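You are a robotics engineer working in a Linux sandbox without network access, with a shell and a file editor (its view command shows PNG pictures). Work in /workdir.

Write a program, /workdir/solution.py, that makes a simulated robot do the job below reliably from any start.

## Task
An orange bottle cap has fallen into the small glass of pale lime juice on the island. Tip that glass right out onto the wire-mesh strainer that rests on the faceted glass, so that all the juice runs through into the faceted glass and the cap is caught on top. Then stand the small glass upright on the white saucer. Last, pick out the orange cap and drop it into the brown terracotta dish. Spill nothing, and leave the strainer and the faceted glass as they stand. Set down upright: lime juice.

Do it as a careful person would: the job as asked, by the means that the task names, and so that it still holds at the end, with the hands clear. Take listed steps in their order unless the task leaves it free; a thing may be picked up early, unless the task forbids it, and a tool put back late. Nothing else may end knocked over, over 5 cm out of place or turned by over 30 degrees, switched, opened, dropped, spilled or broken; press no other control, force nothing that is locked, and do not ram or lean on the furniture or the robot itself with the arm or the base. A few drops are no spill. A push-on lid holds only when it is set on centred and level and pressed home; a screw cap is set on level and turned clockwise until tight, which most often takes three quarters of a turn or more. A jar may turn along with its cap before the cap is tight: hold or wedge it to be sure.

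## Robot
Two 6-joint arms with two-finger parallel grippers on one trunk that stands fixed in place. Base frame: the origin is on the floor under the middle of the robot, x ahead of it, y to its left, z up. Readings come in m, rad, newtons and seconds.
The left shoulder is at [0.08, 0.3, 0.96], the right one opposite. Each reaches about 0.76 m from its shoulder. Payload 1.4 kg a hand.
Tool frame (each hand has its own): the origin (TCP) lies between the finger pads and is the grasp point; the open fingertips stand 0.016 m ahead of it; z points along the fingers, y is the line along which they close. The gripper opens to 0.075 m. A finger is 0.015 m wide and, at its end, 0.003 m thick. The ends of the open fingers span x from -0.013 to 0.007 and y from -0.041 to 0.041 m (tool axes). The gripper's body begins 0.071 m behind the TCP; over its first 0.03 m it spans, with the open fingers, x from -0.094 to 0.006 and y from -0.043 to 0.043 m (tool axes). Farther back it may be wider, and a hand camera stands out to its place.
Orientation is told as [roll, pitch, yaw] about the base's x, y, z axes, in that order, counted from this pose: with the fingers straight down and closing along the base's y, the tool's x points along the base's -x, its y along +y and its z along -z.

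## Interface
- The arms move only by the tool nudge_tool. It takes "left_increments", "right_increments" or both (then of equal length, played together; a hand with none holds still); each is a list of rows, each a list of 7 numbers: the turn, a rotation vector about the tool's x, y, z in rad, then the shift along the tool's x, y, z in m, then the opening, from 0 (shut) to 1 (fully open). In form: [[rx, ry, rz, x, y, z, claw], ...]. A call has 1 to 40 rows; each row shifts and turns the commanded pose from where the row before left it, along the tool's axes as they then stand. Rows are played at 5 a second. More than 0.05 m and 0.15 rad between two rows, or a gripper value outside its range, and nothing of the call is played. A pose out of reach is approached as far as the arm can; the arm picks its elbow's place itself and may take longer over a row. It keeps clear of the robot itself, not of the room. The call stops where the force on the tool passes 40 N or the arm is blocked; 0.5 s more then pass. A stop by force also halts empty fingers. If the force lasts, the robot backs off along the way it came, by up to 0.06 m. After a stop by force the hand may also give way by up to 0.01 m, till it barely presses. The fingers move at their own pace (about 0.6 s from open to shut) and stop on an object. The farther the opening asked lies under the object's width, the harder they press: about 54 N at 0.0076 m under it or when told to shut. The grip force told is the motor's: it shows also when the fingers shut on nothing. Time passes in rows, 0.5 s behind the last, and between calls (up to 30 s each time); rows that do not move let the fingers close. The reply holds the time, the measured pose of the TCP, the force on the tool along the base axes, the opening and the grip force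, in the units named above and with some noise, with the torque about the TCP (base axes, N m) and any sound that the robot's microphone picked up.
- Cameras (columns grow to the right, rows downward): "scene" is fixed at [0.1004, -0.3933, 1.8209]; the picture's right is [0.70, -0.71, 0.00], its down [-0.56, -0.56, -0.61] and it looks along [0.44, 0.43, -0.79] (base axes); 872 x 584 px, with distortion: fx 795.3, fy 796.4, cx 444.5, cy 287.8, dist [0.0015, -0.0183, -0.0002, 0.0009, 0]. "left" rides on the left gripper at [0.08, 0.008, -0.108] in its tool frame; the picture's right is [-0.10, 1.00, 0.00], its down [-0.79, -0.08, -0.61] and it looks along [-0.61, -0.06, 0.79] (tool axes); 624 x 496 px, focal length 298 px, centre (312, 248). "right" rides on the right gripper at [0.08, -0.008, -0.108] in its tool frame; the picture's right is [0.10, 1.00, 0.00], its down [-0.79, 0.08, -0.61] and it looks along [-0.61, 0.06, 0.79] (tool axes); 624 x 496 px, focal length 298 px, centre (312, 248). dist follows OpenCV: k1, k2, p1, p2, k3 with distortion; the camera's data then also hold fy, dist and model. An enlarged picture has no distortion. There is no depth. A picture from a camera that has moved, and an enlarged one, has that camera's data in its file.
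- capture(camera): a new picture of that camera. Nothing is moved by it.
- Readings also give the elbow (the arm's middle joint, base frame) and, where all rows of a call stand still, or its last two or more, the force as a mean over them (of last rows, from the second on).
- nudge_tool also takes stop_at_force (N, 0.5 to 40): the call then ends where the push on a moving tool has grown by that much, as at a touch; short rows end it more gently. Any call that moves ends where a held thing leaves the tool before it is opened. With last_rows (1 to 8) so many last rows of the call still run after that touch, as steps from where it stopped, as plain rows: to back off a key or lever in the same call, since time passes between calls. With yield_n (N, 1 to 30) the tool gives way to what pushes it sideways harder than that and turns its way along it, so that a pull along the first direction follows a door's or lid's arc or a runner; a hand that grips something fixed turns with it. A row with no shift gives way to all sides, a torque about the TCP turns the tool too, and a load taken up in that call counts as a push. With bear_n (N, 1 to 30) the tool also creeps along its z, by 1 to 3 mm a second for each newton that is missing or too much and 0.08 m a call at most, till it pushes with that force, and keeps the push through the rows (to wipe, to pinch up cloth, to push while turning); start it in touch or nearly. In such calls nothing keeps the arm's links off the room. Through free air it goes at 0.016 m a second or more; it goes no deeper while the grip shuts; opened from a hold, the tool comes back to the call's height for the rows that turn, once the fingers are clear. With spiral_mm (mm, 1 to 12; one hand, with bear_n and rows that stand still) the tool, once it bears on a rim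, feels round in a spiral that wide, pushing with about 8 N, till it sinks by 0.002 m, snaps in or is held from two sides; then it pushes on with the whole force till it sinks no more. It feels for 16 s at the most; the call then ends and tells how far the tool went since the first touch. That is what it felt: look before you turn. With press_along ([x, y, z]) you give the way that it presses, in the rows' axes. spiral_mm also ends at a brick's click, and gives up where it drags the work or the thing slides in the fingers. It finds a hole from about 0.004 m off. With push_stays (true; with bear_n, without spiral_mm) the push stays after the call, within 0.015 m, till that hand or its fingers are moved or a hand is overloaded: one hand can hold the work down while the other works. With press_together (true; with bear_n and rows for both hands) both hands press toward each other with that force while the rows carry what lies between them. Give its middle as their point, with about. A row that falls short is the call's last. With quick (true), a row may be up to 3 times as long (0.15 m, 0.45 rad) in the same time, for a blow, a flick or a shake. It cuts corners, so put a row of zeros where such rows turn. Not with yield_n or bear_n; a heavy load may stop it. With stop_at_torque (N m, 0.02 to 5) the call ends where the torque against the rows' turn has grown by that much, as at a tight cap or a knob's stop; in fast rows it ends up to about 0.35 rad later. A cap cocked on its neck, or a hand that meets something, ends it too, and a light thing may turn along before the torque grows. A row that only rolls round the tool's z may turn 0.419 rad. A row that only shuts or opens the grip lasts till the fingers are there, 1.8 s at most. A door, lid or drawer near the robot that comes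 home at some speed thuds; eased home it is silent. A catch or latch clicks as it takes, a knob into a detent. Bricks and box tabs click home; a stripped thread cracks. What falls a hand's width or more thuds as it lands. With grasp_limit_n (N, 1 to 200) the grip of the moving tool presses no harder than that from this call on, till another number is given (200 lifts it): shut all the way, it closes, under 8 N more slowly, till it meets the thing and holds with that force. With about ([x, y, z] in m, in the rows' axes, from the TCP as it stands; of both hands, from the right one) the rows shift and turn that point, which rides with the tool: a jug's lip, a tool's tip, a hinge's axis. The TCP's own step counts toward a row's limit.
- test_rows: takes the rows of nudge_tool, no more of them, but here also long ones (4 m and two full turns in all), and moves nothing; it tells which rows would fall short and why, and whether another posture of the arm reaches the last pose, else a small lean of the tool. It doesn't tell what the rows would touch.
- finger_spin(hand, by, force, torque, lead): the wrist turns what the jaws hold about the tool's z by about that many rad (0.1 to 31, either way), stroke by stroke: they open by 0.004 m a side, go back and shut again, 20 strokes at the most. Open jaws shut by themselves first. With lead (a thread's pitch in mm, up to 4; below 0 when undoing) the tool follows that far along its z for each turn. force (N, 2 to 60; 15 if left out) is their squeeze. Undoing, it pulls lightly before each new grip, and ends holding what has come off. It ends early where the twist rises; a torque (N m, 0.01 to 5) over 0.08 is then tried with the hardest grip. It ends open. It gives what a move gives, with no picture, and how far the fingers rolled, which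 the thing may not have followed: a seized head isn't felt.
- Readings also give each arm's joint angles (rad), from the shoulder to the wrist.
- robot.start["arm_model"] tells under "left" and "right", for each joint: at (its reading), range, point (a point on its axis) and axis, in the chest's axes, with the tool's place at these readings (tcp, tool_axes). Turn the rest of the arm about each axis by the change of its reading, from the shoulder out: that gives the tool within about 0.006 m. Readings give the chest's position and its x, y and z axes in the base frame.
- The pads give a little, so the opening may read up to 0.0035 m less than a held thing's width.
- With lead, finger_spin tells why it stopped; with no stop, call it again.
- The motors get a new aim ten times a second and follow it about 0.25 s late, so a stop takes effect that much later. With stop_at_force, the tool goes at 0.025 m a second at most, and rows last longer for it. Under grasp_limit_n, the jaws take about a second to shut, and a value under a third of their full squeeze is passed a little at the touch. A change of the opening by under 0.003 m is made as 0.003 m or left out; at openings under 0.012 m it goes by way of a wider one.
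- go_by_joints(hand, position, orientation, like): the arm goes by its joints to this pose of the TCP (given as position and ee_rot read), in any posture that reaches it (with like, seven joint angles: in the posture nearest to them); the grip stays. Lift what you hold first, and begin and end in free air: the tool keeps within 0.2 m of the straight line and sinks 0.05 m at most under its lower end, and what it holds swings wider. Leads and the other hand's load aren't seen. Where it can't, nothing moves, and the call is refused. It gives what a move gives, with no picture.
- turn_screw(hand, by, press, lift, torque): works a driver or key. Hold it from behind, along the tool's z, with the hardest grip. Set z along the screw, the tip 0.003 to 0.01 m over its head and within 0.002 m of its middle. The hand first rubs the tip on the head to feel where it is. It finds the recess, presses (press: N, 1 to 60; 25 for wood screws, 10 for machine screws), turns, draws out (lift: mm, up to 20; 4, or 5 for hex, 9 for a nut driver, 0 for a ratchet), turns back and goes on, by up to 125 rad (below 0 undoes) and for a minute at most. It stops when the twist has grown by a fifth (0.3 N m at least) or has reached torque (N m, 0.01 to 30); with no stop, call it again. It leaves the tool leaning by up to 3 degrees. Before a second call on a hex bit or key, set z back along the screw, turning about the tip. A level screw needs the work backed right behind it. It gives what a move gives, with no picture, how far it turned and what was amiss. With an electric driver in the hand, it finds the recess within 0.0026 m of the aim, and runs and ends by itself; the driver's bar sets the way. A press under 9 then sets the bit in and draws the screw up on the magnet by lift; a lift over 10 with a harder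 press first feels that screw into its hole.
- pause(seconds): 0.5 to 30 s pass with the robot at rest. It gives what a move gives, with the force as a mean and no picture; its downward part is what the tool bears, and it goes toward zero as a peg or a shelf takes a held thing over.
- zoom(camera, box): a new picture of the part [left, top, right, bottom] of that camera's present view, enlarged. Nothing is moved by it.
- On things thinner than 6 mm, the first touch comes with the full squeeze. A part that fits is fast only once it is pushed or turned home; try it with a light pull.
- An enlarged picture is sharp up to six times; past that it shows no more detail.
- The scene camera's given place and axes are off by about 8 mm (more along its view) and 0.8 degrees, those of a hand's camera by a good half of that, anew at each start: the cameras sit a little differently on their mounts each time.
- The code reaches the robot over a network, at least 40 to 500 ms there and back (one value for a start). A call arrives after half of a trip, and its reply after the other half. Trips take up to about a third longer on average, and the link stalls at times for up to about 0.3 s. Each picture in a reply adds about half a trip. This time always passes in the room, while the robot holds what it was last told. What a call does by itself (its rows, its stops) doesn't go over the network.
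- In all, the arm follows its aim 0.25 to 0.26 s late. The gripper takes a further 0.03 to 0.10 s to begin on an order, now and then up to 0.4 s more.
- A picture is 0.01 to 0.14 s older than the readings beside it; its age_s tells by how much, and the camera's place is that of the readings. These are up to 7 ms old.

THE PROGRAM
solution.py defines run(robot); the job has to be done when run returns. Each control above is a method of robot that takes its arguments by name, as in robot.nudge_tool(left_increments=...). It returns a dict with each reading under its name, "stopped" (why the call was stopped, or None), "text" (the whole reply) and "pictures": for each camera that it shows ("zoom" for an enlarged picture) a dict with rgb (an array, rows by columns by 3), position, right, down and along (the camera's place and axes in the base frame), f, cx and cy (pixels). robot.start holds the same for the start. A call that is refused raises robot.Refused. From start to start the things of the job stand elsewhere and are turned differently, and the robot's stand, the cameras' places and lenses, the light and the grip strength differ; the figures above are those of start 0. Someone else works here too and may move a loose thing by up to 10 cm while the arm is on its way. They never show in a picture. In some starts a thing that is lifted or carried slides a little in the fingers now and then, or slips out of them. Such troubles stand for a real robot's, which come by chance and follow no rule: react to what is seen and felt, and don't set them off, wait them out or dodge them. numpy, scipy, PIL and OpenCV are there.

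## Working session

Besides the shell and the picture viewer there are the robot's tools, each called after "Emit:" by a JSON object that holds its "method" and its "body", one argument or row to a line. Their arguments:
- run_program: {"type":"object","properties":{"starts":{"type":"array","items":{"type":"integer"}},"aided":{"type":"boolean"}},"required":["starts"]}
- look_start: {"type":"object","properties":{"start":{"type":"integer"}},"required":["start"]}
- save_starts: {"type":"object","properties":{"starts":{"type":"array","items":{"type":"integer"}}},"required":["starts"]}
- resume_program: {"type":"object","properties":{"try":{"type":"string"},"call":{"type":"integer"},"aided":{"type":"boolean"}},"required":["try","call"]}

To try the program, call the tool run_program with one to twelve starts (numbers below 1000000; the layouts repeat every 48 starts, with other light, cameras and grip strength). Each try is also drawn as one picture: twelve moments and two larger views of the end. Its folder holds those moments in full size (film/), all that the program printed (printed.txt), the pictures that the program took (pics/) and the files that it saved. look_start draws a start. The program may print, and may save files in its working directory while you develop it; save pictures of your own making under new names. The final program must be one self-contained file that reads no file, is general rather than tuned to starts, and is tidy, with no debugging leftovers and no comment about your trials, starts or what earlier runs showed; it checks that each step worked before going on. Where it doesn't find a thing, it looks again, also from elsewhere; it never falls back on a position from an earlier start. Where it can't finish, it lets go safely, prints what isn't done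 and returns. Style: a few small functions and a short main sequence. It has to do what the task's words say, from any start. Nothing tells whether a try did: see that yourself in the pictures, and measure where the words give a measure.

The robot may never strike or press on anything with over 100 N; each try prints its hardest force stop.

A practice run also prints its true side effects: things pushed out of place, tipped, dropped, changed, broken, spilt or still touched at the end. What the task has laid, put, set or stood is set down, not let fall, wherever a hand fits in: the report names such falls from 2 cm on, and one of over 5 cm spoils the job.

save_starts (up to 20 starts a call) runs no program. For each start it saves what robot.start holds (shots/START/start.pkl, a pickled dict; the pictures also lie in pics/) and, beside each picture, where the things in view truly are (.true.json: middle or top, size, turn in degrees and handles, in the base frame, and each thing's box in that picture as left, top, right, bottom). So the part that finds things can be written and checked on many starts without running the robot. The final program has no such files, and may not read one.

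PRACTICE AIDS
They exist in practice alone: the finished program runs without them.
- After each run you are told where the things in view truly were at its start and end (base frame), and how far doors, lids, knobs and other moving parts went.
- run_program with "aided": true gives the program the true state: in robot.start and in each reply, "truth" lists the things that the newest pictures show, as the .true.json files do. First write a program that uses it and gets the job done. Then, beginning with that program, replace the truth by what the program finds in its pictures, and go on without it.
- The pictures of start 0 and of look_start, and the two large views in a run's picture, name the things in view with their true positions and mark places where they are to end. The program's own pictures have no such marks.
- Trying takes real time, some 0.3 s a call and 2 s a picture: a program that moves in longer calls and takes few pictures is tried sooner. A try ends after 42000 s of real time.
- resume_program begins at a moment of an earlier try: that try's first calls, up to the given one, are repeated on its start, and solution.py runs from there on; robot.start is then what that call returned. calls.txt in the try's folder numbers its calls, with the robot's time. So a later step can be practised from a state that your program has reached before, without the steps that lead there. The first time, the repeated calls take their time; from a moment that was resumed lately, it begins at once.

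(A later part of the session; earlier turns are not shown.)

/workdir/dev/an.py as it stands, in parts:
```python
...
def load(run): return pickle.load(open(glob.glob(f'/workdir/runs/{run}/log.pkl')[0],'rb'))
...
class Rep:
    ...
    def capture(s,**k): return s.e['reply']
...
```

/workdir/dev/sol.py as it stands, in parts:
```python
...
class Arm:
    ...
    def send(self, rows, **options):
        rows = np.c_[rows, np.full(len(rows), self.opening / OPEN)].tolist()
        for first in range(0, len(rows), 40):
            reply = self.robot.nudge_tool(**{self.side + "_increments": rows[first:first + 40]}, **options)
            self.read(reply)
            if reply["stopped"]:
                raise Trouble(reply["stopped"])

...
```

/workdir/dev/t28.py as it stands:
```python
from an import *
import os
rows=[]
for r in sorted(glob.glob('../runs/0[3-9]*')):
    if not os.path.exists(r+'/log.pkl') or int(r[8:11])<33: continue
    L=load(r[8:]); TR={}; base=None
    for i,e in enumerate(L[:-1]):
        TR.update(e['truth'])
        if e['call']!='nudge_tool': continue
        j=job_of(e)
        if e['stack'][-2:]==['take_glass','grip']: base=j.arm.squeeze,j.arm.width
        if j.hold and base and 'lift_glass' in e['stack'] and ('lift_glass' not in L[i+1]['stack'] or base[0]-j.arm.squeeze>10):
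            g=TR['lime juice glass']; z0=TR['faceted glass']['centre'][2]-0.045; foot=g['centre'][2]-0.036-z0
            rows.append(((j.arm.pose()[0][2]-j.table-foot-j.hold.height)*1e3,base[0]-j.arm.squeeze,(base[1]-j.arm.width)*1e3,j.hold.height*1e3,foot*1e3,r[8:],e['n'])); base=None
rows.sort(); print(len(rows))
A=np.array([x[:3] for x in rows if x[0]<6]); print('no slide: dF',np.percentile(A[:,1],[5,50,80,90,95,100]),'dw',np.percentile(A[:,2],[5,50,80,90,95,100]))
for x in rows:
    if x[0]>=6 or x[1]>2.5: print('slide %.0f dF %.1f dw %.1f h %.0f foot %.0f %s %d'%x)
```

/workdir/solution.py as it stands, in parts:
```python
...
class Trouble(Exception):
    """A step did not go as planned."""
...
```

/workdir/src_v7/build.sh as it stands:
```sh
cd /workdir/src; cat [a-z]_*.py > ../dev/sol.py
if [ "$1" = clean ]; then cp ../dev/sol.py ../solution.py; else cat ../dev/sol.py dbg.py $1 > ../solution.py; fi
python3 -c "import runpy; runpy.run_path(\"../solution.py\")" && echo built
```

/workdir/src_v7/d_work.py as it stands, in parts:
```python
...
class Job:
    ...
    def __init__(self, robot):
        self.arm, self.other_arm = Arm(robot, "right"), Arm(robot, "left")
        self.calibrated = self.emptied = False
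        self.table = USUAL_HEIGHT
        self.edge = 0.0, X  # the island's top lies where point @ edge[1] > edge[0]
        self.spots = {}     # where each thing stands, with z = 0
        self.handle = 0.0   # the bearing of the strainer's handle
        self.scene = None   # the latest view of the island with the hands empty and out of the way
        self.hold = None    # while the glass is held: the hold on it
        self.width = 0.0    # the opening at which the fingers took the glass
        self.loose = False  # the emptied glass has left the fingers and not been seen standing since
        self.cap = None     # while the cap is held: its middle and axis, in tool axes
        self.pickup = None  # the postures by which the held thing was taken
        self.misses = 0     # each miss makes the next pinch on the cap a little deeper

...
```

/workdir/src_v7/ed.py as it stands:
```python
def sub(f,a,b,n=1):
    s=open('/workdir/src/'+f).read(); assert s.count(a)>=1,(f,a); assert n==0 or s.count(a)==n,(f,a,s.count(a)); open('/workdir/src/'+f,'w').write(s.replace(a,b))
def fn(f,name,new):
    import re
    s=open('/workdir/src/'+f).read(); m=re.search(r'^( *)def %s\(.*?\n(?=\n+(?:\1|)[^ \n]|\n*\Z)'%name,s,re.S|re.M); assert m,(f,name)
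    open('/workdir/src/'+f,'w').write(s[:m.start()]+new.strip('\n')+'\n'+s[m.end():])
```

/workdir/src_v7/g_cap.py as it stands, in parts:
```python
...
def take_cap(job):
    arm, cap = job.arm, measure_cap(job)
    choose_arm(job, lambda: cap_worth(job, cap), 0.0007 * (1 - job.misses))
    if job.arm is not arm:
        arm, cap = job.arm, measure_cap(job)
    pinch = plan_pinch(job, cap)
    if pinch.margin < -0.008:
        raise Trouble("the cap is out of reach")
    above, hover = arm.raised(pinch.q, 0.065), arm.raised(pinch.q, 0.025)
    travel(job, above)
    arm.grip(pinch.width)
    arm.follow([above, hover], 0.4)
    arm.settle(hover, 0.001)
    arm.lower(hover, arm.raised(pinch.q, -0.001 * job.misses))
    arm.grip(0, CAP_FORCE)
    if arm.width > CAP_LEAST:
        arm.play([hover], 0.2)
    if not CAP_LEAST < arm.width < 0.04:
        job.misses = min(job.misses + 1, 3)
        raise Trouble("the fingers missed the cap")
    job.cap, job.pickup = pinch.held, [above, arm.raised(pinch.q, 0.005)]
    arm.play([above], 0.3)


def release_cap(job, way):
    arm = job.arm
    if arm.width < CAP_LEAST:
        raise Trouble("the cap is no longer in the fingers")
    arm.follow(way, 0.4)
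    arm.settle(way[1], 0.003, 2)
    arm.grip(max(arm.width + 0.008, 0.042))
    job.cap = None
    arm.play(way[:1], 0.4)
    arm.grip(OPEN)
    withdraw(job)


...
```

View /workdir/dev/m1029.png

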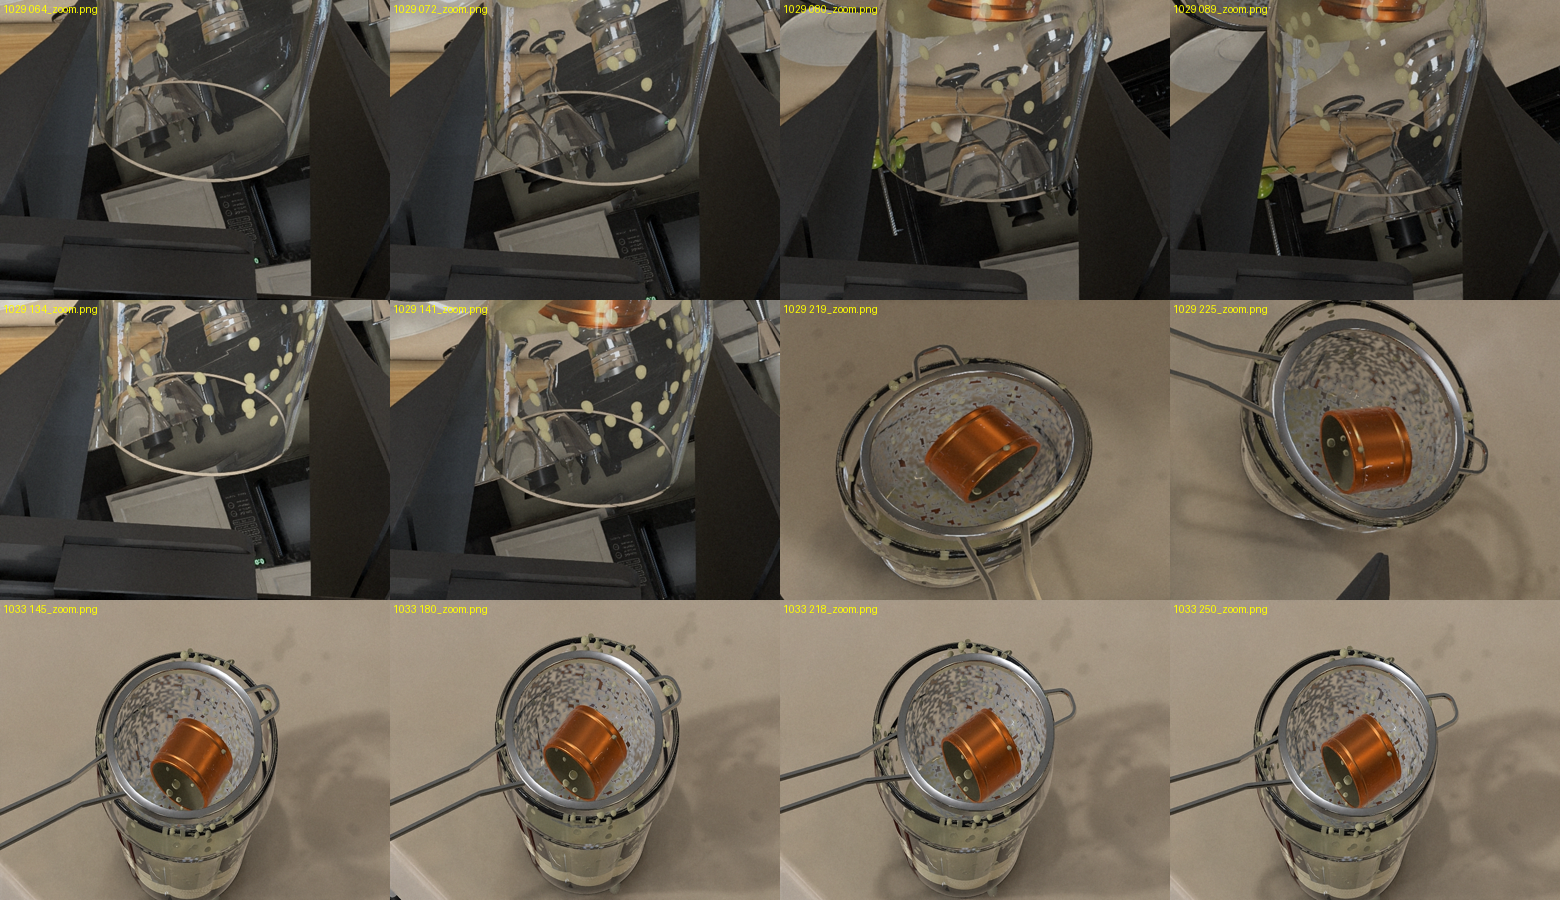

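```bash
cd /workdir/src; python - <<'E'
from ed import *
sub('g_cap.py','''        job.misses = min(job.misses + 1, 3)
        raise Trouble("the fingers missed the cap")''','''        raise Trouble("the fingers missed the cap")''')
sub('z_main.py','''        job.cap = None
''','''        job.cap, job.misses = None, min(job.misses + 1, 3)
''')
sub('d_work.py','# each miss makes the next pinch on the cap a little deeper','# each miss or slip makes the next pinch on the cap a little deeper')
E
sh build.sh clean; cd ..; diff solution_051.py solution.py; awk 'length>120' solution.py | wc -l
```

```text
built
332,334c332,333
<     def match(self, thing, centre, reach, depth=0.0):
<         """The score and place of a thing's best outline near a centre: within `reach` at the
<         same height or, given a `depth`, across the line of sight and that far along it."""
---
>     def outline(self, thing, centre):
>         """The points of a thing's outline from here, their normals, and the axes of the line of sight."""
339c338,349
<         outline = thing.shape[(thing.shape @ normals.T).argmax(0)]
---
>         return thing.shape[(thing.shape @ normals.T).argmax(0)], normals, frame
> 
>     def glimpse(self, thing, centre):
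>         """The score of the clearest stretch of a thing's outline, the rest of which may be hidden."""
>         outline, normals, _ = self.outline(thing, centre)
>         stretches = np.add.outer(np.arange(len(outline)), np.arange(14)) % len(outline)
>         return self.contrast(thing.layer, centre + outline[stretches], normals[stretches], 0.001).max()
> 
>     def match(self, thing, centre, reach, depth=0.0):
>         """The score and place of a thing's best outline near a centre: within `reach` at the
>         same height or, given a `depth`, across the line of sight and that far along it."""
>         outline, normals, frame = self.outline(thing, centre)
409c419
<         self.misses = 0     # each miss makes the next pinch on the cap a little deeper
---
>         self.misses = 0     # each miss or slip makes the next pinch on the cap a little deeper
598a609,610
>     """Whether a thing shows where it is thought to be. From the fixed camera, a glimpse of it will do."""
>     thing, top = THINGS[name], job.top(name)
601,602c613,615
<         if view.shows(job.top(name)):
<             if view.zoom(job.top(name), 0.1).match(THINGS[name], job.top(name), 0.002, 0.004)[0] > 0.25:
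---
>         if view.shows(top):
>             view = view.zoom(top, 0.1)
>             if view.match(thing, top, 0.002, 0.004)[0] > 0.25 or camera == "scene" and view.glimpse(thing, top) > 0.45:
1112d1124
<         job.misses = min(job.misses + 1, 3)
1279c1291
<         job.cap = None
---
>         job.cap, job.misses = None, min(job.misses + 1, 3)
0
```

Emit:
{"method": "run_program", "body": {
  "starts": [1034,1035,1036,1037,1038,1039,1040,1041,1042,1043,1044,1045],
  "aided": false
}}

```text
start 1034: the program ran to its end; ended at 614 s after 249 calls; force stops 0; side effects: none; picture: runs/053_start1034/film.png
truly, at the start (base frame, m): lime juice glass middle [0.516, -0.175, 0.964], turned -90.0 degrees; faceted glass middle [0.6, 0.09, 0.973], turned -63.0 degrees; salt saucer top [0.675, -0.311, 0.934], turned 72.0 degrees; bottle cap middle [0.516, -0.175, 0.946], turned -90.0 degrees; terracotta dish middle [0.515, 0.291, 0.948], turned -84.0 degrees; saucer middle [0.675, -0.311, 0.938], turned 72.0 degrees; tea strainer middle [0.627, 0.131, 1.019], turned -123.0 degrees; left middle island unit door middle [0.488, 0.169, 0.52], turned to 0.0 degrees (shut 0.0, open 108.0); right middle island unit door middle [0.485, -0.119, 0.52], turned to 0.0 degrees (shut 0.0, open 108.0)
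truly, at the end (base frame, m): lime juice glass middle [0.677, -0.311, 0.97], turned -102.0 degrees; faceted glass middle [0.6, 0.09, 0.973], turned -63.0 degrees; salt saucer top [0.675, -0.311, 0.934], turned 72.0 degrees; bottle cap middle [0.513, 0.272, 0.95], turned 66.0 degrees; terracotta dish middle [0.515, 0.291, 0.948], turned -84.0 degrees
truly, parts that move: left middle island unit door turns from 0 (shut) to 108 (open) degrees: 0 at the start, 0 to 0 on the way, 0 at the end; right middle island unit door turns from 0 (shut) to 108 (open) degrees: 0 at the start, 0 to 0 on the way, 0 at the end; right island unit drawer slides from 0 (shut) to 475 (open) mm: 0 at the start, 0 to 0 on the way, 0 at the end; top left island unit drawer slides from 0 (shut) to 475 (open) mm: 0 at the start, 0 to 0 on the way, 0 at the end

start 1035: the program ran to its end; ended at 352 s after 159 calls; force stops 0; side effects: none; picture: runs/053_start1035/film.png
truly, at the start (base frame, m): lime juice glass middle [0.479, -0.2, 0.96], turned -87.0 degrees; faceted glass middle [0.43, 0.097, 0.969], turned 22.0 degrees; salt saucer top [0.639, -0.264, 0.93], turned -164.0 degrees; bottle cap middle [0.479, -0.2, 0.941], turned -87.0 degrees; terracotta dish middle [0.582, 0.113, 0.943], turned -21.0 degrees; saucer middle [0.639, -0.264, 0.934], turned -164.0 degrees; tea strainer middle [0.391, 0.127, 1.015], turned -38.0 degrees; right middle island unit door middle [0.445, -0.146, 0.516], turned to 0.0 degrees (shut 0.0, open 108.0)
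truly, at the end (base frame, m): lime juice glass middle [0.64, -0.264, 0.966], turned -97.0 degrees; faceted glass middle [0.43, 0.097, 0.969], turned 22.0 degrees; salt saucer top [0.639, -0.264, 0.93], turned -164.0 degrees; bottle cap middle [0.586, 0.112, 0.946], turned 54.0 degrees; terracotta dish middle [0.582, 0.113, 0.943], turned -21.0 degrees
truly, parts that move: right middle island unit door turns from 0 (shut) to 108 (open) degrees: 0 at the start, 0 to 0 on the way, 0 at the end; right island unit drawer slides from 0 (shut) to 475 (open) mm: 0 at the start, 0 to 0 on the way, 0 at the end

start 1036: the program ran to its end; ended at 517 s after 264 calls; force stops 0; side effects: none; picture: runs/053_start1036/film.png
truly, at the start (base frame, m): lime juice glass middle [0.562, -0.048, 0.954], turned -87.0 degrees; faceted glass middle [0.657, 0.121, 0.963], turned 28.0 degrees; salt saucer top [0.695, -0.174, 0.924], turned 0.0 degrees; terracotta dish middle [0.575, 0.277, 0.937], turned -142.0 degrees; saucer middle [0.695, -0.174, 0.928], turned 0.0 degrees; right island unit drawer middle [0.749, -0.419, 0.781], slid to 0.0 (shut 0.0, open 0.475); tea strainer middle [0.617, 0.147, 1.009], turned -32.0 degrees; left middle island unit door middle [0.513, 0.294, 0.51], turned to 0.0 degrees (shut 0.0, open 108.0)
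truly, at the end (base frame, m): lime juice glass middle [0.699, -0.174, 0.96], turned -108.0 degrees; faceted glass middle [0.657, 0.121, 0.963], turned 28.0 degrees; salt saucer top [0.695, -0.174, 0.924], turned 0.0 degrees; bottle cap middle [0.566, 0.275, 0.94], turned 18.0 degrees; terracotta dish middle [0.575, 0.277, 0.937], turned -142.0 degrees
truly, parts that move: right island unit drawer slides from 0 (shut) to 475 (open) mm: 0 at the start, 0 to 0 on the way, 0 at the end; left middle island unit door turns from 0 (shut) to 108 (open) degrees: 0 at the start, 0 to 0 on the way, 0 at the end; right middle island unit door turns from 0 (shut) to 108 (open) degrees: 0 at the start, 0 to 0 on the way, 0 at the end

start 1037: the program ran to its end; ended at 412 s after 204 calls; force stops 0; side effects: none; picture: runs/053_start1037/film.png
truly, at the start (base frame, m): lime juice glass middle [0.543, -0.256, 0.949], turned -96.0 degrees; faceted glass middle [0.558, 0.092, 0.958], turned -96.0 degrees; salt saucer top [0.711, -0.242, 0.92], turned 40.0 degrees; bottle cap middle [0.543, -0.256, 0.931], turned -96.0 degrees; terracotta dish middle [0.723, 0.165, 0.933], turned 136.0 degrees; tea strainer middle [0.602, 0.111, 1.005], turned -156.0 degrees; saucer middle [0.711, -0.242, 0.923], turned 40.0 degrees; right middle island unit door middle [0.518, -0.197, 0.506], turned to 0.0 degrees (shut 0.0, open 108.0)
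truly, at the end (base frame, m): lime juice glass middle [0.711, -0.244, 0.956], turned -96.0 degrees; faceted glass middle [0.558, 0.092, 0.958], turned -96.0 degrees; bottle cap middle [0.729, 0.16, 0.931], turned 124.0 degrees; terracotta dish middle [0.723, 0.165, 0.933], turned 136.0 degrees
truly, parts that move: right middle island unit door turns from 0 (shut) to 108 (open) degrees: 0 at the start, 0 to 0 on the way, 0 at the end

start 1038: the program ran to its end; ended at 263 s after 148 calls; force stops 0; side effects: none; picture: runs/053_start1038/film.png
truly, at the start (base frame, m): lime juice glass middle [0.47, -0.232, 0.956], turned -89.0 degrees; faceted glass middle [0.419, 0.053, 0.965], turned -57.0 degrees; salt saucer top [0.645, -0.252, 0.926], turned -21.0 degrees; bottle cap middle [0.47, -0.232, 0.937], turned -89.0 degrees; terracotta dish middle [0.439, 0.243, 0.939], turned -124.0 degrees; saucer middle [0.645, -0.252, 0.93], turned -21.0 degrees; tea strainer middle [0.44, 0.096, 1.011], turned -117.0 degrees; top left island unit drawer middle [0.623, 0.551, 0.782], slid to 0.0 (shut 0.0, open 0.475); right middle island unit door middle [0.438, -0.177, 0.512], turned to 0.0 degrees (shut 0.0, open 108.0); second left island unit drawer middle [0.623, 0.551, 0.638], slid to 0.0 (shut 0.0, open 0.475)
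truly, at the end (base frame, m): lime juice glass middle [0.644, -0.251, 0.962], turned -94.0 degrees; faceted glass middle [0.419, 0.053, 0.965], turned -57.0 degrees; salt saucer top [0.645, -0.252, 0.926], turned -21.0 degrees; bottle cap middle [0.435, 0.245, 0.942], turned -128.0 degrees; terracotta dish middle [0.439, 0.243, 0.939], turned -124.0 degrees
truly, parts that move: top left island unit drawer slides from 0 (shut) to 475 (open) mm: 0 at the start, 0 to 0 on the way, 0 at the end; right middle island unit door turns from 0 (shut) to 108 (open) degrees: 0 at the start, 0 to 0 on the way, 0 at the end; second left island unit drawer slides from 0 (shut) to 475 (open) mm: 0 at the start, 0 to 0 on the way, 0 at the end

start 1039: the program ran to its end; ended at 286 s after 154 calls; force stops 0; side effects: none; picture: runs/053_start1039/film.png
truly, at the start (base frame, m): lime juice glass middle [0.536, -0.225, 0.959], turned -85.0 degrees; faceted glass middle [0.498, -0.045, 0.968], turned -36.0 degrees; salt saucer top [0.699, -0.171, 0.929], turned 31.0 degrees; bottle cap middle [0.536, -0.225, 0.94], turned -85.0 degrees; terracotta dish middle [0.593, 0.257, 0.942], turned -163.0 degrees; tea strainer middle [0.503, 0.003, 1.014], turned -96.0 degrees; saucer middle [0.699, -0.171, 0.933], turned 31.0 degrees; top left island unit drawer middle [0.635, 0.566, 0.785], slid to 0.0 (shut 0.0, open 0.475); right middle island unit door middle [0.5, -0.172, 0.515], turned to 0.0 degrees (shut 0.0, open 108.0); left middle island unit door middle [0.475, 0.115, 0.515], turned to 0.0 degrees (shut 0.0, open 108.0)
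truly, at the end (base frame, m): lime juice glass middle [0.696, -0.17, 0.965], turned -89.0 degrees; faceted glass middle [0.498, -0.045, 0.968], turned -36.0 degrees; salt saucer top [0.699, -0.171, 0.929], turned 31.0 degrees; bottle cap middle [0.604, 0.272, 0.94], turned 179.0 degrees; terracotta dish middle [0.593, 0.257, 0.942], turned -163.0 degrees
truly, parts that move: top left island unit drawer slides from 0 (shut) to 475 (open) mm: 0 at the start, 0 to 0 on the way, 0 at the end; right middle island unit door turns from 0 (shut) to 108 (open) degrees: 0 at the start, 0 to 0 on the way, 0 at the end; left middle island unit door turns from 0 (shut) to 108 (open) degrees: 0 at the start, 0 to 0 on the way, 0 at the end

start 1040: the program ran to its end; ended at 553 s after 232 calls; force stops 0; side effects: lime glass tipped; spilled 21 ml or g; something was spilt; picture: runs/053_start1040/film.png
truly, at the start (base frame, m): lime juice glass middle [0.547, -0.231, 0.961], turned -93.0 degrees; faceted glass middle [0.505, -0.029, 0.97], turned -89.0 degrees; salt saucer top [0.684, -0.139, 0.931], turned -94.0 degrees; terracotta dish middle [0.526, 0.284, 0.944], turned 125.0 degrees; tea strainer middle [0.547, -0.004, 1.016], turned -149.0 degrees; saucer middle [0.684, -0.139, 0.935], turned -94.0 degrees; right middle island unit door middle [0.518, -0.174, 0.517], turned to 0.0 degrees (shut 0.0, open 108.0)
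truly, at the end (base frame, m): lime juice glass middle [0.556, -0.234, 0.954], turned 60.0 degrees; faceted glass middle [0.505, -0.029, 0.97], turned -89.0 degrees; salt saucer top [0.685, -0.139, 0.931], turned -94.0 degrees; terracotta dish middle [0.526, 0.284, 0.944], turned 125.0 degrees
truly, parts that move: right middle island unit door turns from 0 (shut) to 108 (open) degrees: 0 at the start, 0 to 0 on the way, 0 at the end
Trouble: the glass slid down in the fingers.
Trouble: stopped in row 6 (right hand): the held thing left the tool; the commanded pose is now the measured one.
Trouble: the glass cannot be taken in a suitable hold.
Trouble: the glass cannot be taken in a suitable hold.
Trouble: the glass cannot be taken in a suitable hold.
Trouble: the glass cannot be taken in a suitable hold.
Trouble: the glass cannot be taken in a suitable hold.
Trouble: the glass cannot be taken in a suitable hold.
Not done: strain the juice; stand the glass on the saucer; put the cap in the dish.

start 1041: the program ran to its end; ended at 304 s after 167 calls; force stops 0; side effects: none; picture: runs/053_start1041/film.png
truly, at the start (base frame, m): lime juice glass middle [0.515, -0.296, 0.964], turned -96.0 degrees; faceted glass middle [0.639, -0.163, 0.973], turned 82.0 degrees; salt saucer top [0.656, -0.34, 0.935], turned 73.0 degrees; bottle cap middle [0.515, -0.296, 0.946], turned -96.0 degrees; terracotta dish middle [0.606, 0.208, 0.948], turned -164.0 degrees; saucer middle [0.656, -0.34, 0.938], turned 73.0 degrees; tea strainer middle [0.595, -0.181, 1.02], turned 22.0 degrees; right middle island unit door middle [0.49, -0.237, 0.521], turned to 0.0 degrees (shut 0.0, open 108.0); top left island unit drawer middle [0.768, 0.461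, 0.791], slid to 0.0 (shut 0.0, open 0.475)
truly, at the end (base frame, m): lime juice glass middle [0.658, -0.338, 0.971], turned -138.0 degrees; faceted glass middle [0.639, -0.163, 0.973], turned 82.0 degrees; bottle cap middle [0.612, 0.202, 0.951], turned -106.0 degrees; terracotta dish middle [0.606, 0.208, 0.948], turned -164.0 degrees
truly, parts that move: right middle island unit door turns from 0 (shut) to 108 (open) degrees: 0 at the start, 0 to 0 on the way, 0 at the end; top left island unit drawer slides from 0 (shut) to 475 (open) mm: 0 at the start, 0 to 0 on the way, 0 at the end

start 1042: the program ran to its end; ended at 384 s after 183 calls; force stops 0; side effects: none; picture: runs/053_start1042/film.png
truly, at the start (base frame, m): lime juice glass middle [0.519, -0.22, 0.96], turned -90.0 degrees; faceted glass middle [0.485, -0.025, 0.969], turned -128.0 degrees; salt saucer top [0.664, -0.142, 0.93], turned 121.0 degrees; bottle cap middle [0.518, -0.22, 0.942], turned -90.0 degrees; terracotta dish middle [0.641, 0.176, 0.943], turned 30.0 degrees; tea strainer middle [0.533, -0.032, 1.015], turned 172.0 degrees; saucer middle [0.664, -0.142, 0.934], turned 121.0 degrees; right middle island unit door middle [0.488, -0.164, 0.516], turned to 0.0 degrees (shut 0.0, open 108.0); left middle island unit door middle [0.489, 0.124, 0.516], turned to 0.0 degrees (shut 0.0, open 108.0)
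truly, at the end (base frame, m): lime juice glass middle [0.665, -0.142, 0.966], turned -80.0 degrees; faceted glass middle [0.485, -0.025, 0.969], turned -128.0 degrees; bottle cap middle [0.627, 0.191, 0.941], turned 168.0 degrees; terracotta dish middle [0.641, 0.176, 0.943], turned 30.0 degrees
truly, parts that move: right middle island unit door turns from 0 (shut) to 108 (open) degrees: 0 at the start, 0 to 0 on the way, 0 at the end; left middle island unit door turns from 0 (shut) to 108 (open) degrees: 0 at the start, 0 to 0 on the way, 0 at the end; top left island unit drawer slides from 0 (shut) to 475 (open) mm: 0 at the start, 0 to 0 on the way, 0 at the end
Trouble: the glass slid down in the fingers.

start 1043: the program ran to its end; ended at 380 s after 183 calls; force stops 0; side effects: none; picture: runs/053_start1043/film.png
truly, at the start (base frame, m): lime juice glass middle [0.43, -0.24, 0.948], turned -88.0 degrees; faceted glass middle [0.517, -0.099, 0.957], turned 166.0 degrees; salt saucer top [0.579, -0.3, 0.918], turned 118.0 degrees; bottle cap middle [0.43, -0.24, 0.93], turned -88.0 degrees; terracotta dish middle [0.536, 0.227, 0.932], turned 43.0 degrees; saucer middle [0.579, -0.3, 0.922], turned 118.0 degrees; tea strainer middle [0.531, -0.145, 1.004], turned 106.0 degrees; right island unit drawer middle [0.609, -0.615, 0.775], slid to 0.0 (shut 0.0, open 0.475); top left island unit drawer middle [0.574, 0.544, 0.775], slid to 0.0 (shut 0.0, open 0.475); right middle island unit door middle [0.398, -0.185, 0.505], turned to 0.0 degrees (shut 0.0, open 108.0)
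truly, at the end (base frame, m): lime juice glass middle [0.577, -0.299, 0.954], turned -78.0 degrees; faceted glass middle [0.517, -0.102, 0.957], turned 173.0 degrees; salt saucer top [0.579, -0.3, 0.918], turned 118.0 degrees; bottle cap middle [0.545, 0.224, 0.934], turned 32.0 degrees; terracotta dish middle [0.543, 0.226, 0.932], turned 43.0 degrees
truly, parts that move: right island unit drawer slides from 0 (shut) to 475 (open) mm: 0 at the start, 0 to 0 on the way, 0 at the end; top left island unit drawer slides from 0 (shut) to 475 (open) mm: 0 at the start, 0 to 0 on the way, 0 at the end; right middle island unit door turns from 0 (shut) to 108 (open) degrees: 0 at the start, 0 to 0 on the way, 0 at the end

start 1044: the program ran to its end; ended at 305 s after 152 calls; force stops 0; side effects: none; picture: runs/053_start1044/film.png
truly, at the start (base frame, m): lime juice glass middle [0.441, -0.3, 0.949], turned -96.0 degrees; faceted glass middle [0.45, -0.129, 0.958], turned 40.0 degrees; salt saucer top [0.627, -0.266, 0.919], turned -84.0 degrees; bottle cap middle [0.441, -0.3, 0.931], turned -96.0 degrees; terracotta dish middle [0.545, 0.025, 0.933], turned 58.0 degrees; right island unit drawer middle [0.565, -0.696, 0.776], slid to 0.0 (shut 0.0, open 0.475); top left island unit drawer middle [0.693, 0.457, 0.776], slid to 0.0 (shut 0.0, open 0.475)
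truly, at the end (base frame, m): lime juice glass middle [0.626, -0.268, 0.955], turned -99.0 degrees; faceted glass middle [0.45, -0.129, 0.958], turned 40.0 degrees; salt saucer top [0.627, -0.266, 0.919], turned -84.0 degrees; bottle cap middle [0.544, 0.025, 0.935], turned 178.0 degrees; terracotta dish middle [0.545, 0.025, 0.933], turned 58.0 degrees
truly, parts that move: right island unit drawer slides from 0 (shut) to 475 (open) mm: 0 at the start, 0 to 0 on the way, 0 at the end; top left island unit drawer slides from 0 (shut) to 475 (open) mm: 0 at the start, 0 to 0 on the way, 0 at the end; right middle island unit door turns from 0 (shut) to 108 (open) degrees: 0 at the start, 0 to 0 on the way, 0 at the end

start 1045: the program ran to its end; ended at 405 s after 230 calls; force stops 0; side effects: none; picture: runs/053_start1045/film.png
truly, at the start (base frame, m): lime juice glass middle [0.521, -0.231, 0.965], turned -86.0 degrees; faceted glass middle [0.57, 0.025, 0.974], turned -119.0 degrees; salt saucer top [0.651, -0.195, 0.935], turned -88.0 degrees; bottle cap middle [0.521, -0.231, 0.947], turned -86.0 degrees; terracotta dish middle [0.484, 0.215, 0.949], turned -57.0 degrees; saucer middle [0.651, -0.195, 0.939], turned -88.0 degrees; tea strainer middle [0.619, 0.025, 1.02], turned -179.0 degrees; right middle island unit door middle [0.486, -0.177, 0.521], turned to 0.0 degrees (shut 0.0, open 108.0); top left island unit drawer middle [0.637, 0.558, 0.792], slid to 0.0 (shut 0.0, open 0.475); left middle island unit door middle [0.467, 0.11, 0.521], turned to 0.0 degrees (shut 0.0, open 108.0)
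truly, at the end (base frame, m): lime juice glass middle [0.652, -0.195, 0.971], turned -71.0 degrees; faceted glass middle [0.57, 0.025, 0.974], turned -119.0 degrees; bottle cap middle [0.463, 0.216, 0.947], turned 107.0 degrees; terracotta dish middle [0.484, 0.215, 0.949], turned -57.0 degrees
truly, parts that move: right middle island unit door turns from 0 (shut) to 108 (open) degrees: 0 at the start, 0 to 0 on the way, 0 at the end; top left island unit drawer slides from 0 (shut) to 475 (open) mm: 0 at the start, 0 to 0 on the way, 0 at the end; left middle island unit door turns from 0 (shut) to 108 (open) degrees: 0 at the start, 0 to 0 on the way, 0 at the end
```

```bash
cd /workdir/runs/053_start1040; sed -n 28,95p calls.txt | sed 's/nudge_tool/n/; s/ s / /' | tr '\n' ';'; echo; ls film | tr '\n' ' '; echo; ls pics | grep png | sed -n 18,40p | tr '\n' ' '
```

```text
28 72.4 n;29 72.8 capture;30 78.2 n;31 78.5 capture;32 78.9 zoom;33 80.5 n;34 81.9 n;35 83.7 n;36 85.5 n;37 87.7 n;38 89.2 n;39 91.2 n;40 94.3 n;41 95.2 n;42 96.2 n;43 97.4 n;44 98.6 n;45 99.6 n;46 100.7 n;47 102.5 pause;48 104.1 n;49 106.1 n;50 108.0 n;51 113.6 n;52 113.9 capture;53 120.0 n;54 121.0 n;55 121.2 capture;56 121.7 zoom;57 123.2 n;58 124.6 n;59 126.4 n;60 128.2 n;61 130.4 n;62 131.8 n;63 133.4 n;64 134.3 n;65 136.2 n;66 137.4 n;67 140.2 n;68 142.0 pause;69 143.7 n;70 145.7 n;71 147.1 n;72 152.7 n;73 153.0 capture;74 153.4 capture;75 161.9 n;76 162.9 n;77 163.2 capture;78 168.5 n;79 168.7 capture;80 169.5 zoom;81 171.6 pause;82 173.0 n;83 175.4 n;84 176.8 n;85 181.7 n;86 182.1 capture;87 182.5 capture;88 190.6 n;89 191.6 n;90 191.9 capture;91 197.5 n;92 198.5 n;93 198.8 capture;94 205.5 n;95 206.5 n;
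00_0s.png 01_20s.png 02_78s.png 03_106s.png 04_153s.png 05_182s.png 06_262s.png 07_348s.png 08_413s.png 09_448s.png 10_502s.png 11_553s.png 
032_right.png 036_scene.png 039_scene.png 040_zoom.png 066_scene.png 070_scene.png 071_zoom.png 092_scene.png 093_scene.png 097_right.png 099_right.png 100_zoom.png 108_scene.png 109_scene.png 112_right.png 116_right.png 119_right.png 123_right.png 125_right.png 126_zoom.png 135_scene.png 136_zoom.png 137_scene.png 
```

View /workdir/runs/053_start1040/film.png

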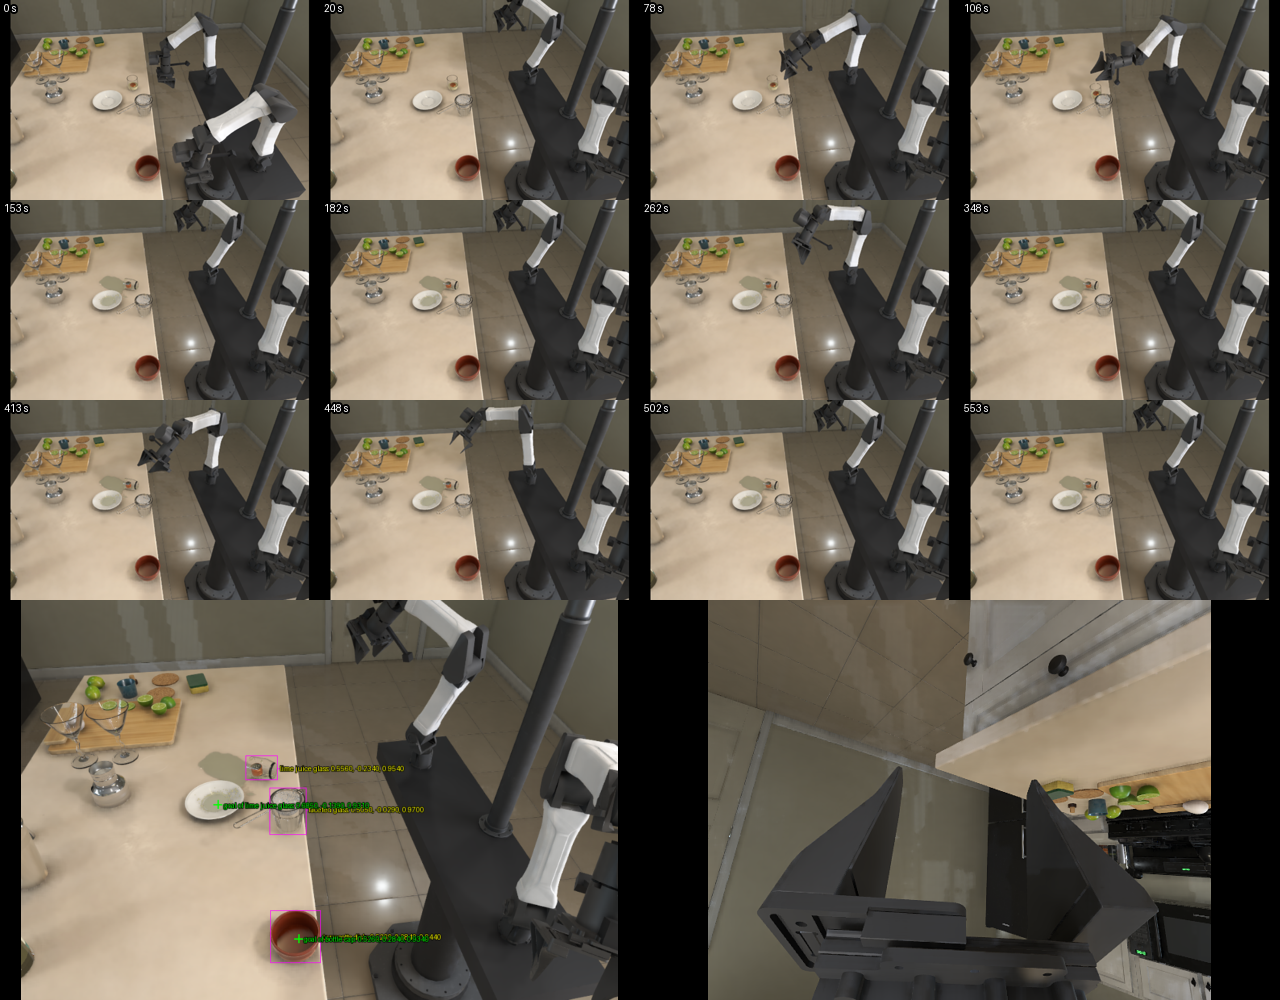

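```bash
cd /workdir; cp solution.py solution_053.py; cat > solution.py <<'E'
import numpy as np
def show(r):
    print({k:np.round(r[k],4).tolist() for k in ('t','right_position','right_ee_rot','right_width','right_grip_force') if k in r}, r.get('stopped'),
          [(np.round(x['centre'],4).tolist(),x['tilt']) for x in r.get('truth') or [] if x['name']=='lime juice glass'])
def run(robot):
    show(robot.start)
    show(robot.capture(camera='right'))
    show(robot.capture(camera='scene'))
E
```

```text
(no output)
```

Emit:
{"method": "resume_program", "body": {
  "try": "053_start1040",
  "call": 66,
  "aided": true
}}

```text
start 1040: the program ran to its end; ended at 138 s after 2 calls; force stops 0; side effects: lime glass is still touched; picture: runs/054_start1040/film.png
truly, at the start (base frame, m): lime juice glass middle [0.547, -0.231, 0.961], turned -93.0 degrees; faceted glass middle [0.505, -0.029, 0.97], turned -89.0 degrees; salt saucer top [0.684, -0.139, 0.931], turned -94.0 degrees; terracotta dish middle [0.526, 0.284, 0.944], turned 125.0 degrees; tea strainer middle [0.547, -0.004, 1.016], turned -149.0 degrees; saucer middle [0.684, -0.139, 0.935], turned -94.0 degrees; right middle island unit door middle [0.518, -0.174, 0.517], turned to 0.0 degrees (shut 0.0, open 108.0)
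truly, at the end (base frame, m): lime juice glass middle [0.538, -0.141, 0.998], turned -83.0 degrees; faceted glass middle [0.505, -0.029, 0.97], turned -89.0 degrees; salt saucer top [0.684, -0.139, 0.931], turned -94.0 degrees; terracotta dish middle [0.526, 0.284, 0.944], turned 125.0 degrees; tea strainer middle [0.547, -0.004, 1.016], turned -149.0 degrees; saucer middle [0.684, -0.139, 0.935], turned -94.0 degrees; shaker cap middle [0.955, -0.217, 1.01], turned -93.0 degrees; shaker strainer top middle [0.955, -0.217, 0.962], turned -93.0 degrees
truly, parts that move: right middle island unit door turns from 0 (shut) to 108 (open) degrees: 0 at the start, 0 to 0 on the way, 0 at the end; right island unit drawer slides from 0 (shut) to 475 (open) mm: 0 at the start, 0 to 0 on the way, 0 at the end
{'t': 137.4, 'right_position': [0.5329, -0.1407, 1.0018], 'right_ee_rot': [-0.244, -1.459, 0.557], 'right_width': 0.0576, 'right_grip_force': 21.8} None [([0.538, -0.141, 0.998], 2)]
{} None [([0.538, -0.141, 0.998], 2)]
{} None [([0.538, -0.141, 0.998], 2)]
```

Emit:
{"method": "resume_program", "body": {
  "try": "053_start1040",
  "call": 67,
  "aided": true
}}

```text
start 1040: the program ran to its end; ended at 141 s after 2 calls; force stops 0; side effects: lime glass tipped; spilled 21 ml or g; something was spilt; picture: runs/055_start1040/film.png
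truly, at the start (base frame, m): lime juice glass middle [0.547, -0.231, 0.961], turned -93.0 degrees; faceted glass middle [0.505, -0.029, 0.97], turned -89.0 degrees; salt saucer top [0.684, -0.139, 0.931], turned -94.0 degrees; terracotta dish middle [0.526, 0.284, 0.944], turned 125.0 degrees; tea strainer middle [0.547, -0.004, 1.016], turned -149.0 degrees; saucer middle [0.684, -0.139, 0.935], turned -94.0 degrees; right middle island unit door middle [0.518, -0.174, 0.517], turned to 0.0 degrees (shut 0.0, open 108.0)
truly, at the end (base frame, m): lime juice glass middle [0.555, -0.235, 0.954], turned 60.0 degrees; faceted glass middle [0.505, -0.029, 0.97], turned -89.0 degrees; salt saucer top [0.685, -0.139, 0.931], turned -94.0 degrees; terracotta dish middle [0.526, 0.284, 0.944], turned 125.0 degrees; tea strainer middle [0.547, -0.004, 1.016], turned -149.0 degrees; saucer middle [0.685, -0.139, 0.935], turned -94.0 degrees; shaker cap middle [0.955, -0.217, 1.01], turned -93.0 degrees; shaker strainer top middle [0.955, -0.217, 0.962], turned -93.0 degrees
truly, parts that move: right middle island unit door turns from 0 (shut) to 108 (open) degrees: 0 at the start, 0 to 0 on the way, 0 at the end
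{'t': 140.2, 'right_position': [0.535, -0.141, 1.0704], 'right_ee_rot': [-0.424, -1.506, 0.738], 'right_width': 0.0552, 'right_grip_force': 0.1} stopped in row 6 (right hand): the held thing left the tool; the commanded pose is now the measured one [([0.556, -0.232, 0.954], 92)]
{} None [([0.553, -0.238, 0.954], 92)]
{} None [([0.555, -0.235, 0.954], 92)]
```

Emit:
{"method": "resume_program", "body": {
  "try": "053_start1040",
  "call": 62,
  "aided": true
}}

```text
start 1040: the program ran to its end; ended at 133 s after 2 calls; force stops 0; side effects: lime glass is still touched; picture: runs/056_start1040/film.png
truly, at the start (base frame, m): lime juice glass middle [0.547, -0.231, 0.961], turned -93.0 degrees; faceted glass middle [0.505, -0.029, 0.97], turned -89.0 degrees; salt saucer top [0.684, -0.139, 0.931], turned -94.0 degrees; terracotta dish middle [0.526, 0.284, 0.944], turned 125.0 degrees; tea strainer middle [0.547, -0.004, 1.016], turned -149.0 degrees; saucer middle [0.684, -0.139, 0.935], turned -94.0 degrees; right middle island unit door middle [0.518, -0.174, 0.517], turned to 0.0 degrees (shut 0.0, open 108.0)
truly, at the end (base frame, m): lime juice glass middle [0.536, -0.155, 0.961], turned -84.0 degrees; faceted glass middle [0.505, -0.029, 0.97], turned -89.0 degrees; salt saucer top [0.684, -0.139, 0.931], turned -94.0 degrees; terracotta dish middle [0.526, 0.284, 0.944], turned 125.0 degrees; tea strainer middle [0.547, -0.004, 1.016], turned -149.0 degrees; saucer middle [0.684, -0.139, 0.935], turned -94.0 degrees; shaker strainer top middle [0.955, -0.217, 0.962], turned -93.0 degrees; shaker cap middle [0.955, -0.217, 1.01], turned -93.0 degrees; right middle island unit door middle [0.518, -0.174, 0.517],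 turned to 0.0 degrees (shut 0.0, open 108.0)
truly, parts that move: right middle island unit door turns from 0 (shut) to 108 (open) degrees: 0 at the start, 0 to 0 on the way, 0 at the end; right island unit drawer slides from 0 (shut) to 475 (open) mm: 0 at the start, 0 to 0 on the way, 0 at the end
{'t': 131.8, 'right_position': [0.5306, -0.1548, 0.9638], 'right_ee_rot': [-0.196, -1.421, 0.48], 'right_width': 0.0576, 'right_grip_force': 21.1} None [([0.536, -0.155, 0.961], 0)]
{} None [([0.536, -0.155, 0.961], 0)]
{} None [([0.536, -0.155, 0.961], 0)]
```

```bash
cd /workdir; cp solution_053.py solution.py; cd dev; python t28.py | tail -30
```

```text
168
no slide: dF [-0.7  0.   0.4  0.6  0.8  2.3] dw [0.  0.  0.  0.  0.  0.4]
slide 6 dF 0.1 dw 0.0 h 33 foot 34 048_start1010 51
slide 12 dF -0.1 dw 0.2 h 33 foot 26 034_start118 47
slide 12 dF 1.7 dw 0.3 h 45 foot 26 050_start1016 92
slide 16 dF 3.7 dw 0.7 h 45 foot 19 048_start1009 105
slide 20 dF 0.3 dw 1.1 h 45 foot 18 048_start1007 177
slide 20 dF 5.8 dw 1.2 h 45 foot 16 036_start105 105
slide 27 dF 10.1 dw 1.4 h 45 foot 27 048_start1008 217
slide 27 dF 11.0 dw 1.5 h 33 foot 1 035_start100 48
slide 29 dF 6.9 dw 1.8 h 33 foot 5 043_start1007 51
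slide 29 dF 6.1 dw 1.8 h 33 foot 6 048_start1007 52
slide 29 dF 10.5 dw 1.7 h 33 foot 3 038_start1009 49
slide 30 dF 5.5 dw 1.5 h 33 foot 13 049_start20 48
slide 42 dF 20.8 dw 3.6 h 45 foot 7 048_start1007 425
```

```bash
cd /workdir/runs; cmp ../solution.py 053_start1034/solution.py && echo same; cat > ../dev/ends.py <<'E'
import sys,glob,json,os,numpy as np
from PIL import Image,ImageDraw
P=json.loads(sys.argv[2]); T=[]
for s,pts in P.items():
    f=sorted(glob.glob(f'/workdir/runs/{sys.argv[1]}_start{s}/pics/*_scene.png'))[-1]; d=json.load(open(f[:-4]+'.json')); im=Image.open(f).convert('RGB')
    for p in pts:
        v=np.array(p)-d['position']; z=v@d['along']; u,w=d['cx']+d['f']*(v@d['right'])/z,d['cy']+d['f']*(v@d['down'])/z; r=0.085*d['f']/z
        t=im.crop((int(u-r),int(w-r),int(u+r),int(w+r))).resize((175,175),Image.LANCZOS); ImageDraw.Draw(t).text((3,3),s,fill='blue'); T.append(t)
M=Image.new('RGB',(9*175,(len(T)+8)//9*175))
for i,t in enumerate(T): M.paste(t,(i%9*175,i//9*175))
M.save('/workdir/dev/ends_%s.png'%sys.argv[1])
E
python ../dev/ends.py 053 '{"1034":[[0.6,0.09,0.98],[0.677,-0.311,0.96],[0.515,0.291,0.948]],"1035":[[0.43,0.097,0.98],[0.64,-0.264,0.96],[0.582,0.113,0.943]],"1036":[[0.657,0.121,0.97],[0.699,-0.174,0.95],[0.575,0.277,0.937]],"1037":[[0.558,0.092,0.97],[0.711,-0.244,0.95],[0.723,0.165,0.933]],"1038":[[0.419,0.053,0.97],[0.644,-0.251,0.95],[0.439,0.243,0.939]],"1039":[[0.498,-0.045,0.98],[0.696,-0.17,0.96],[0.593,0.257,0.942]],"1041":[[0.639,-0.163,0.98],[0.658,-0.338,0.96],[0.606,0.208,0.948]],"1042":[[0.485,-0.025,0.98],[0.665,-0.142,0.96],[0.641,0.176,0.943]],"1043":[[0.517,-0.102,0.97],[0.577,-0.299,0.95],[0.543,0.226,0.932]],"1044":[[0.45,-0.129,0.97],[0.626,-0.268,0.95],[0.545,0.025,0.933]],"1045":[[0.57,0.025,0.98],[0.652,-0.195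,0.96],[0.484,0.215,0.949]]}'
```

```text
same
```

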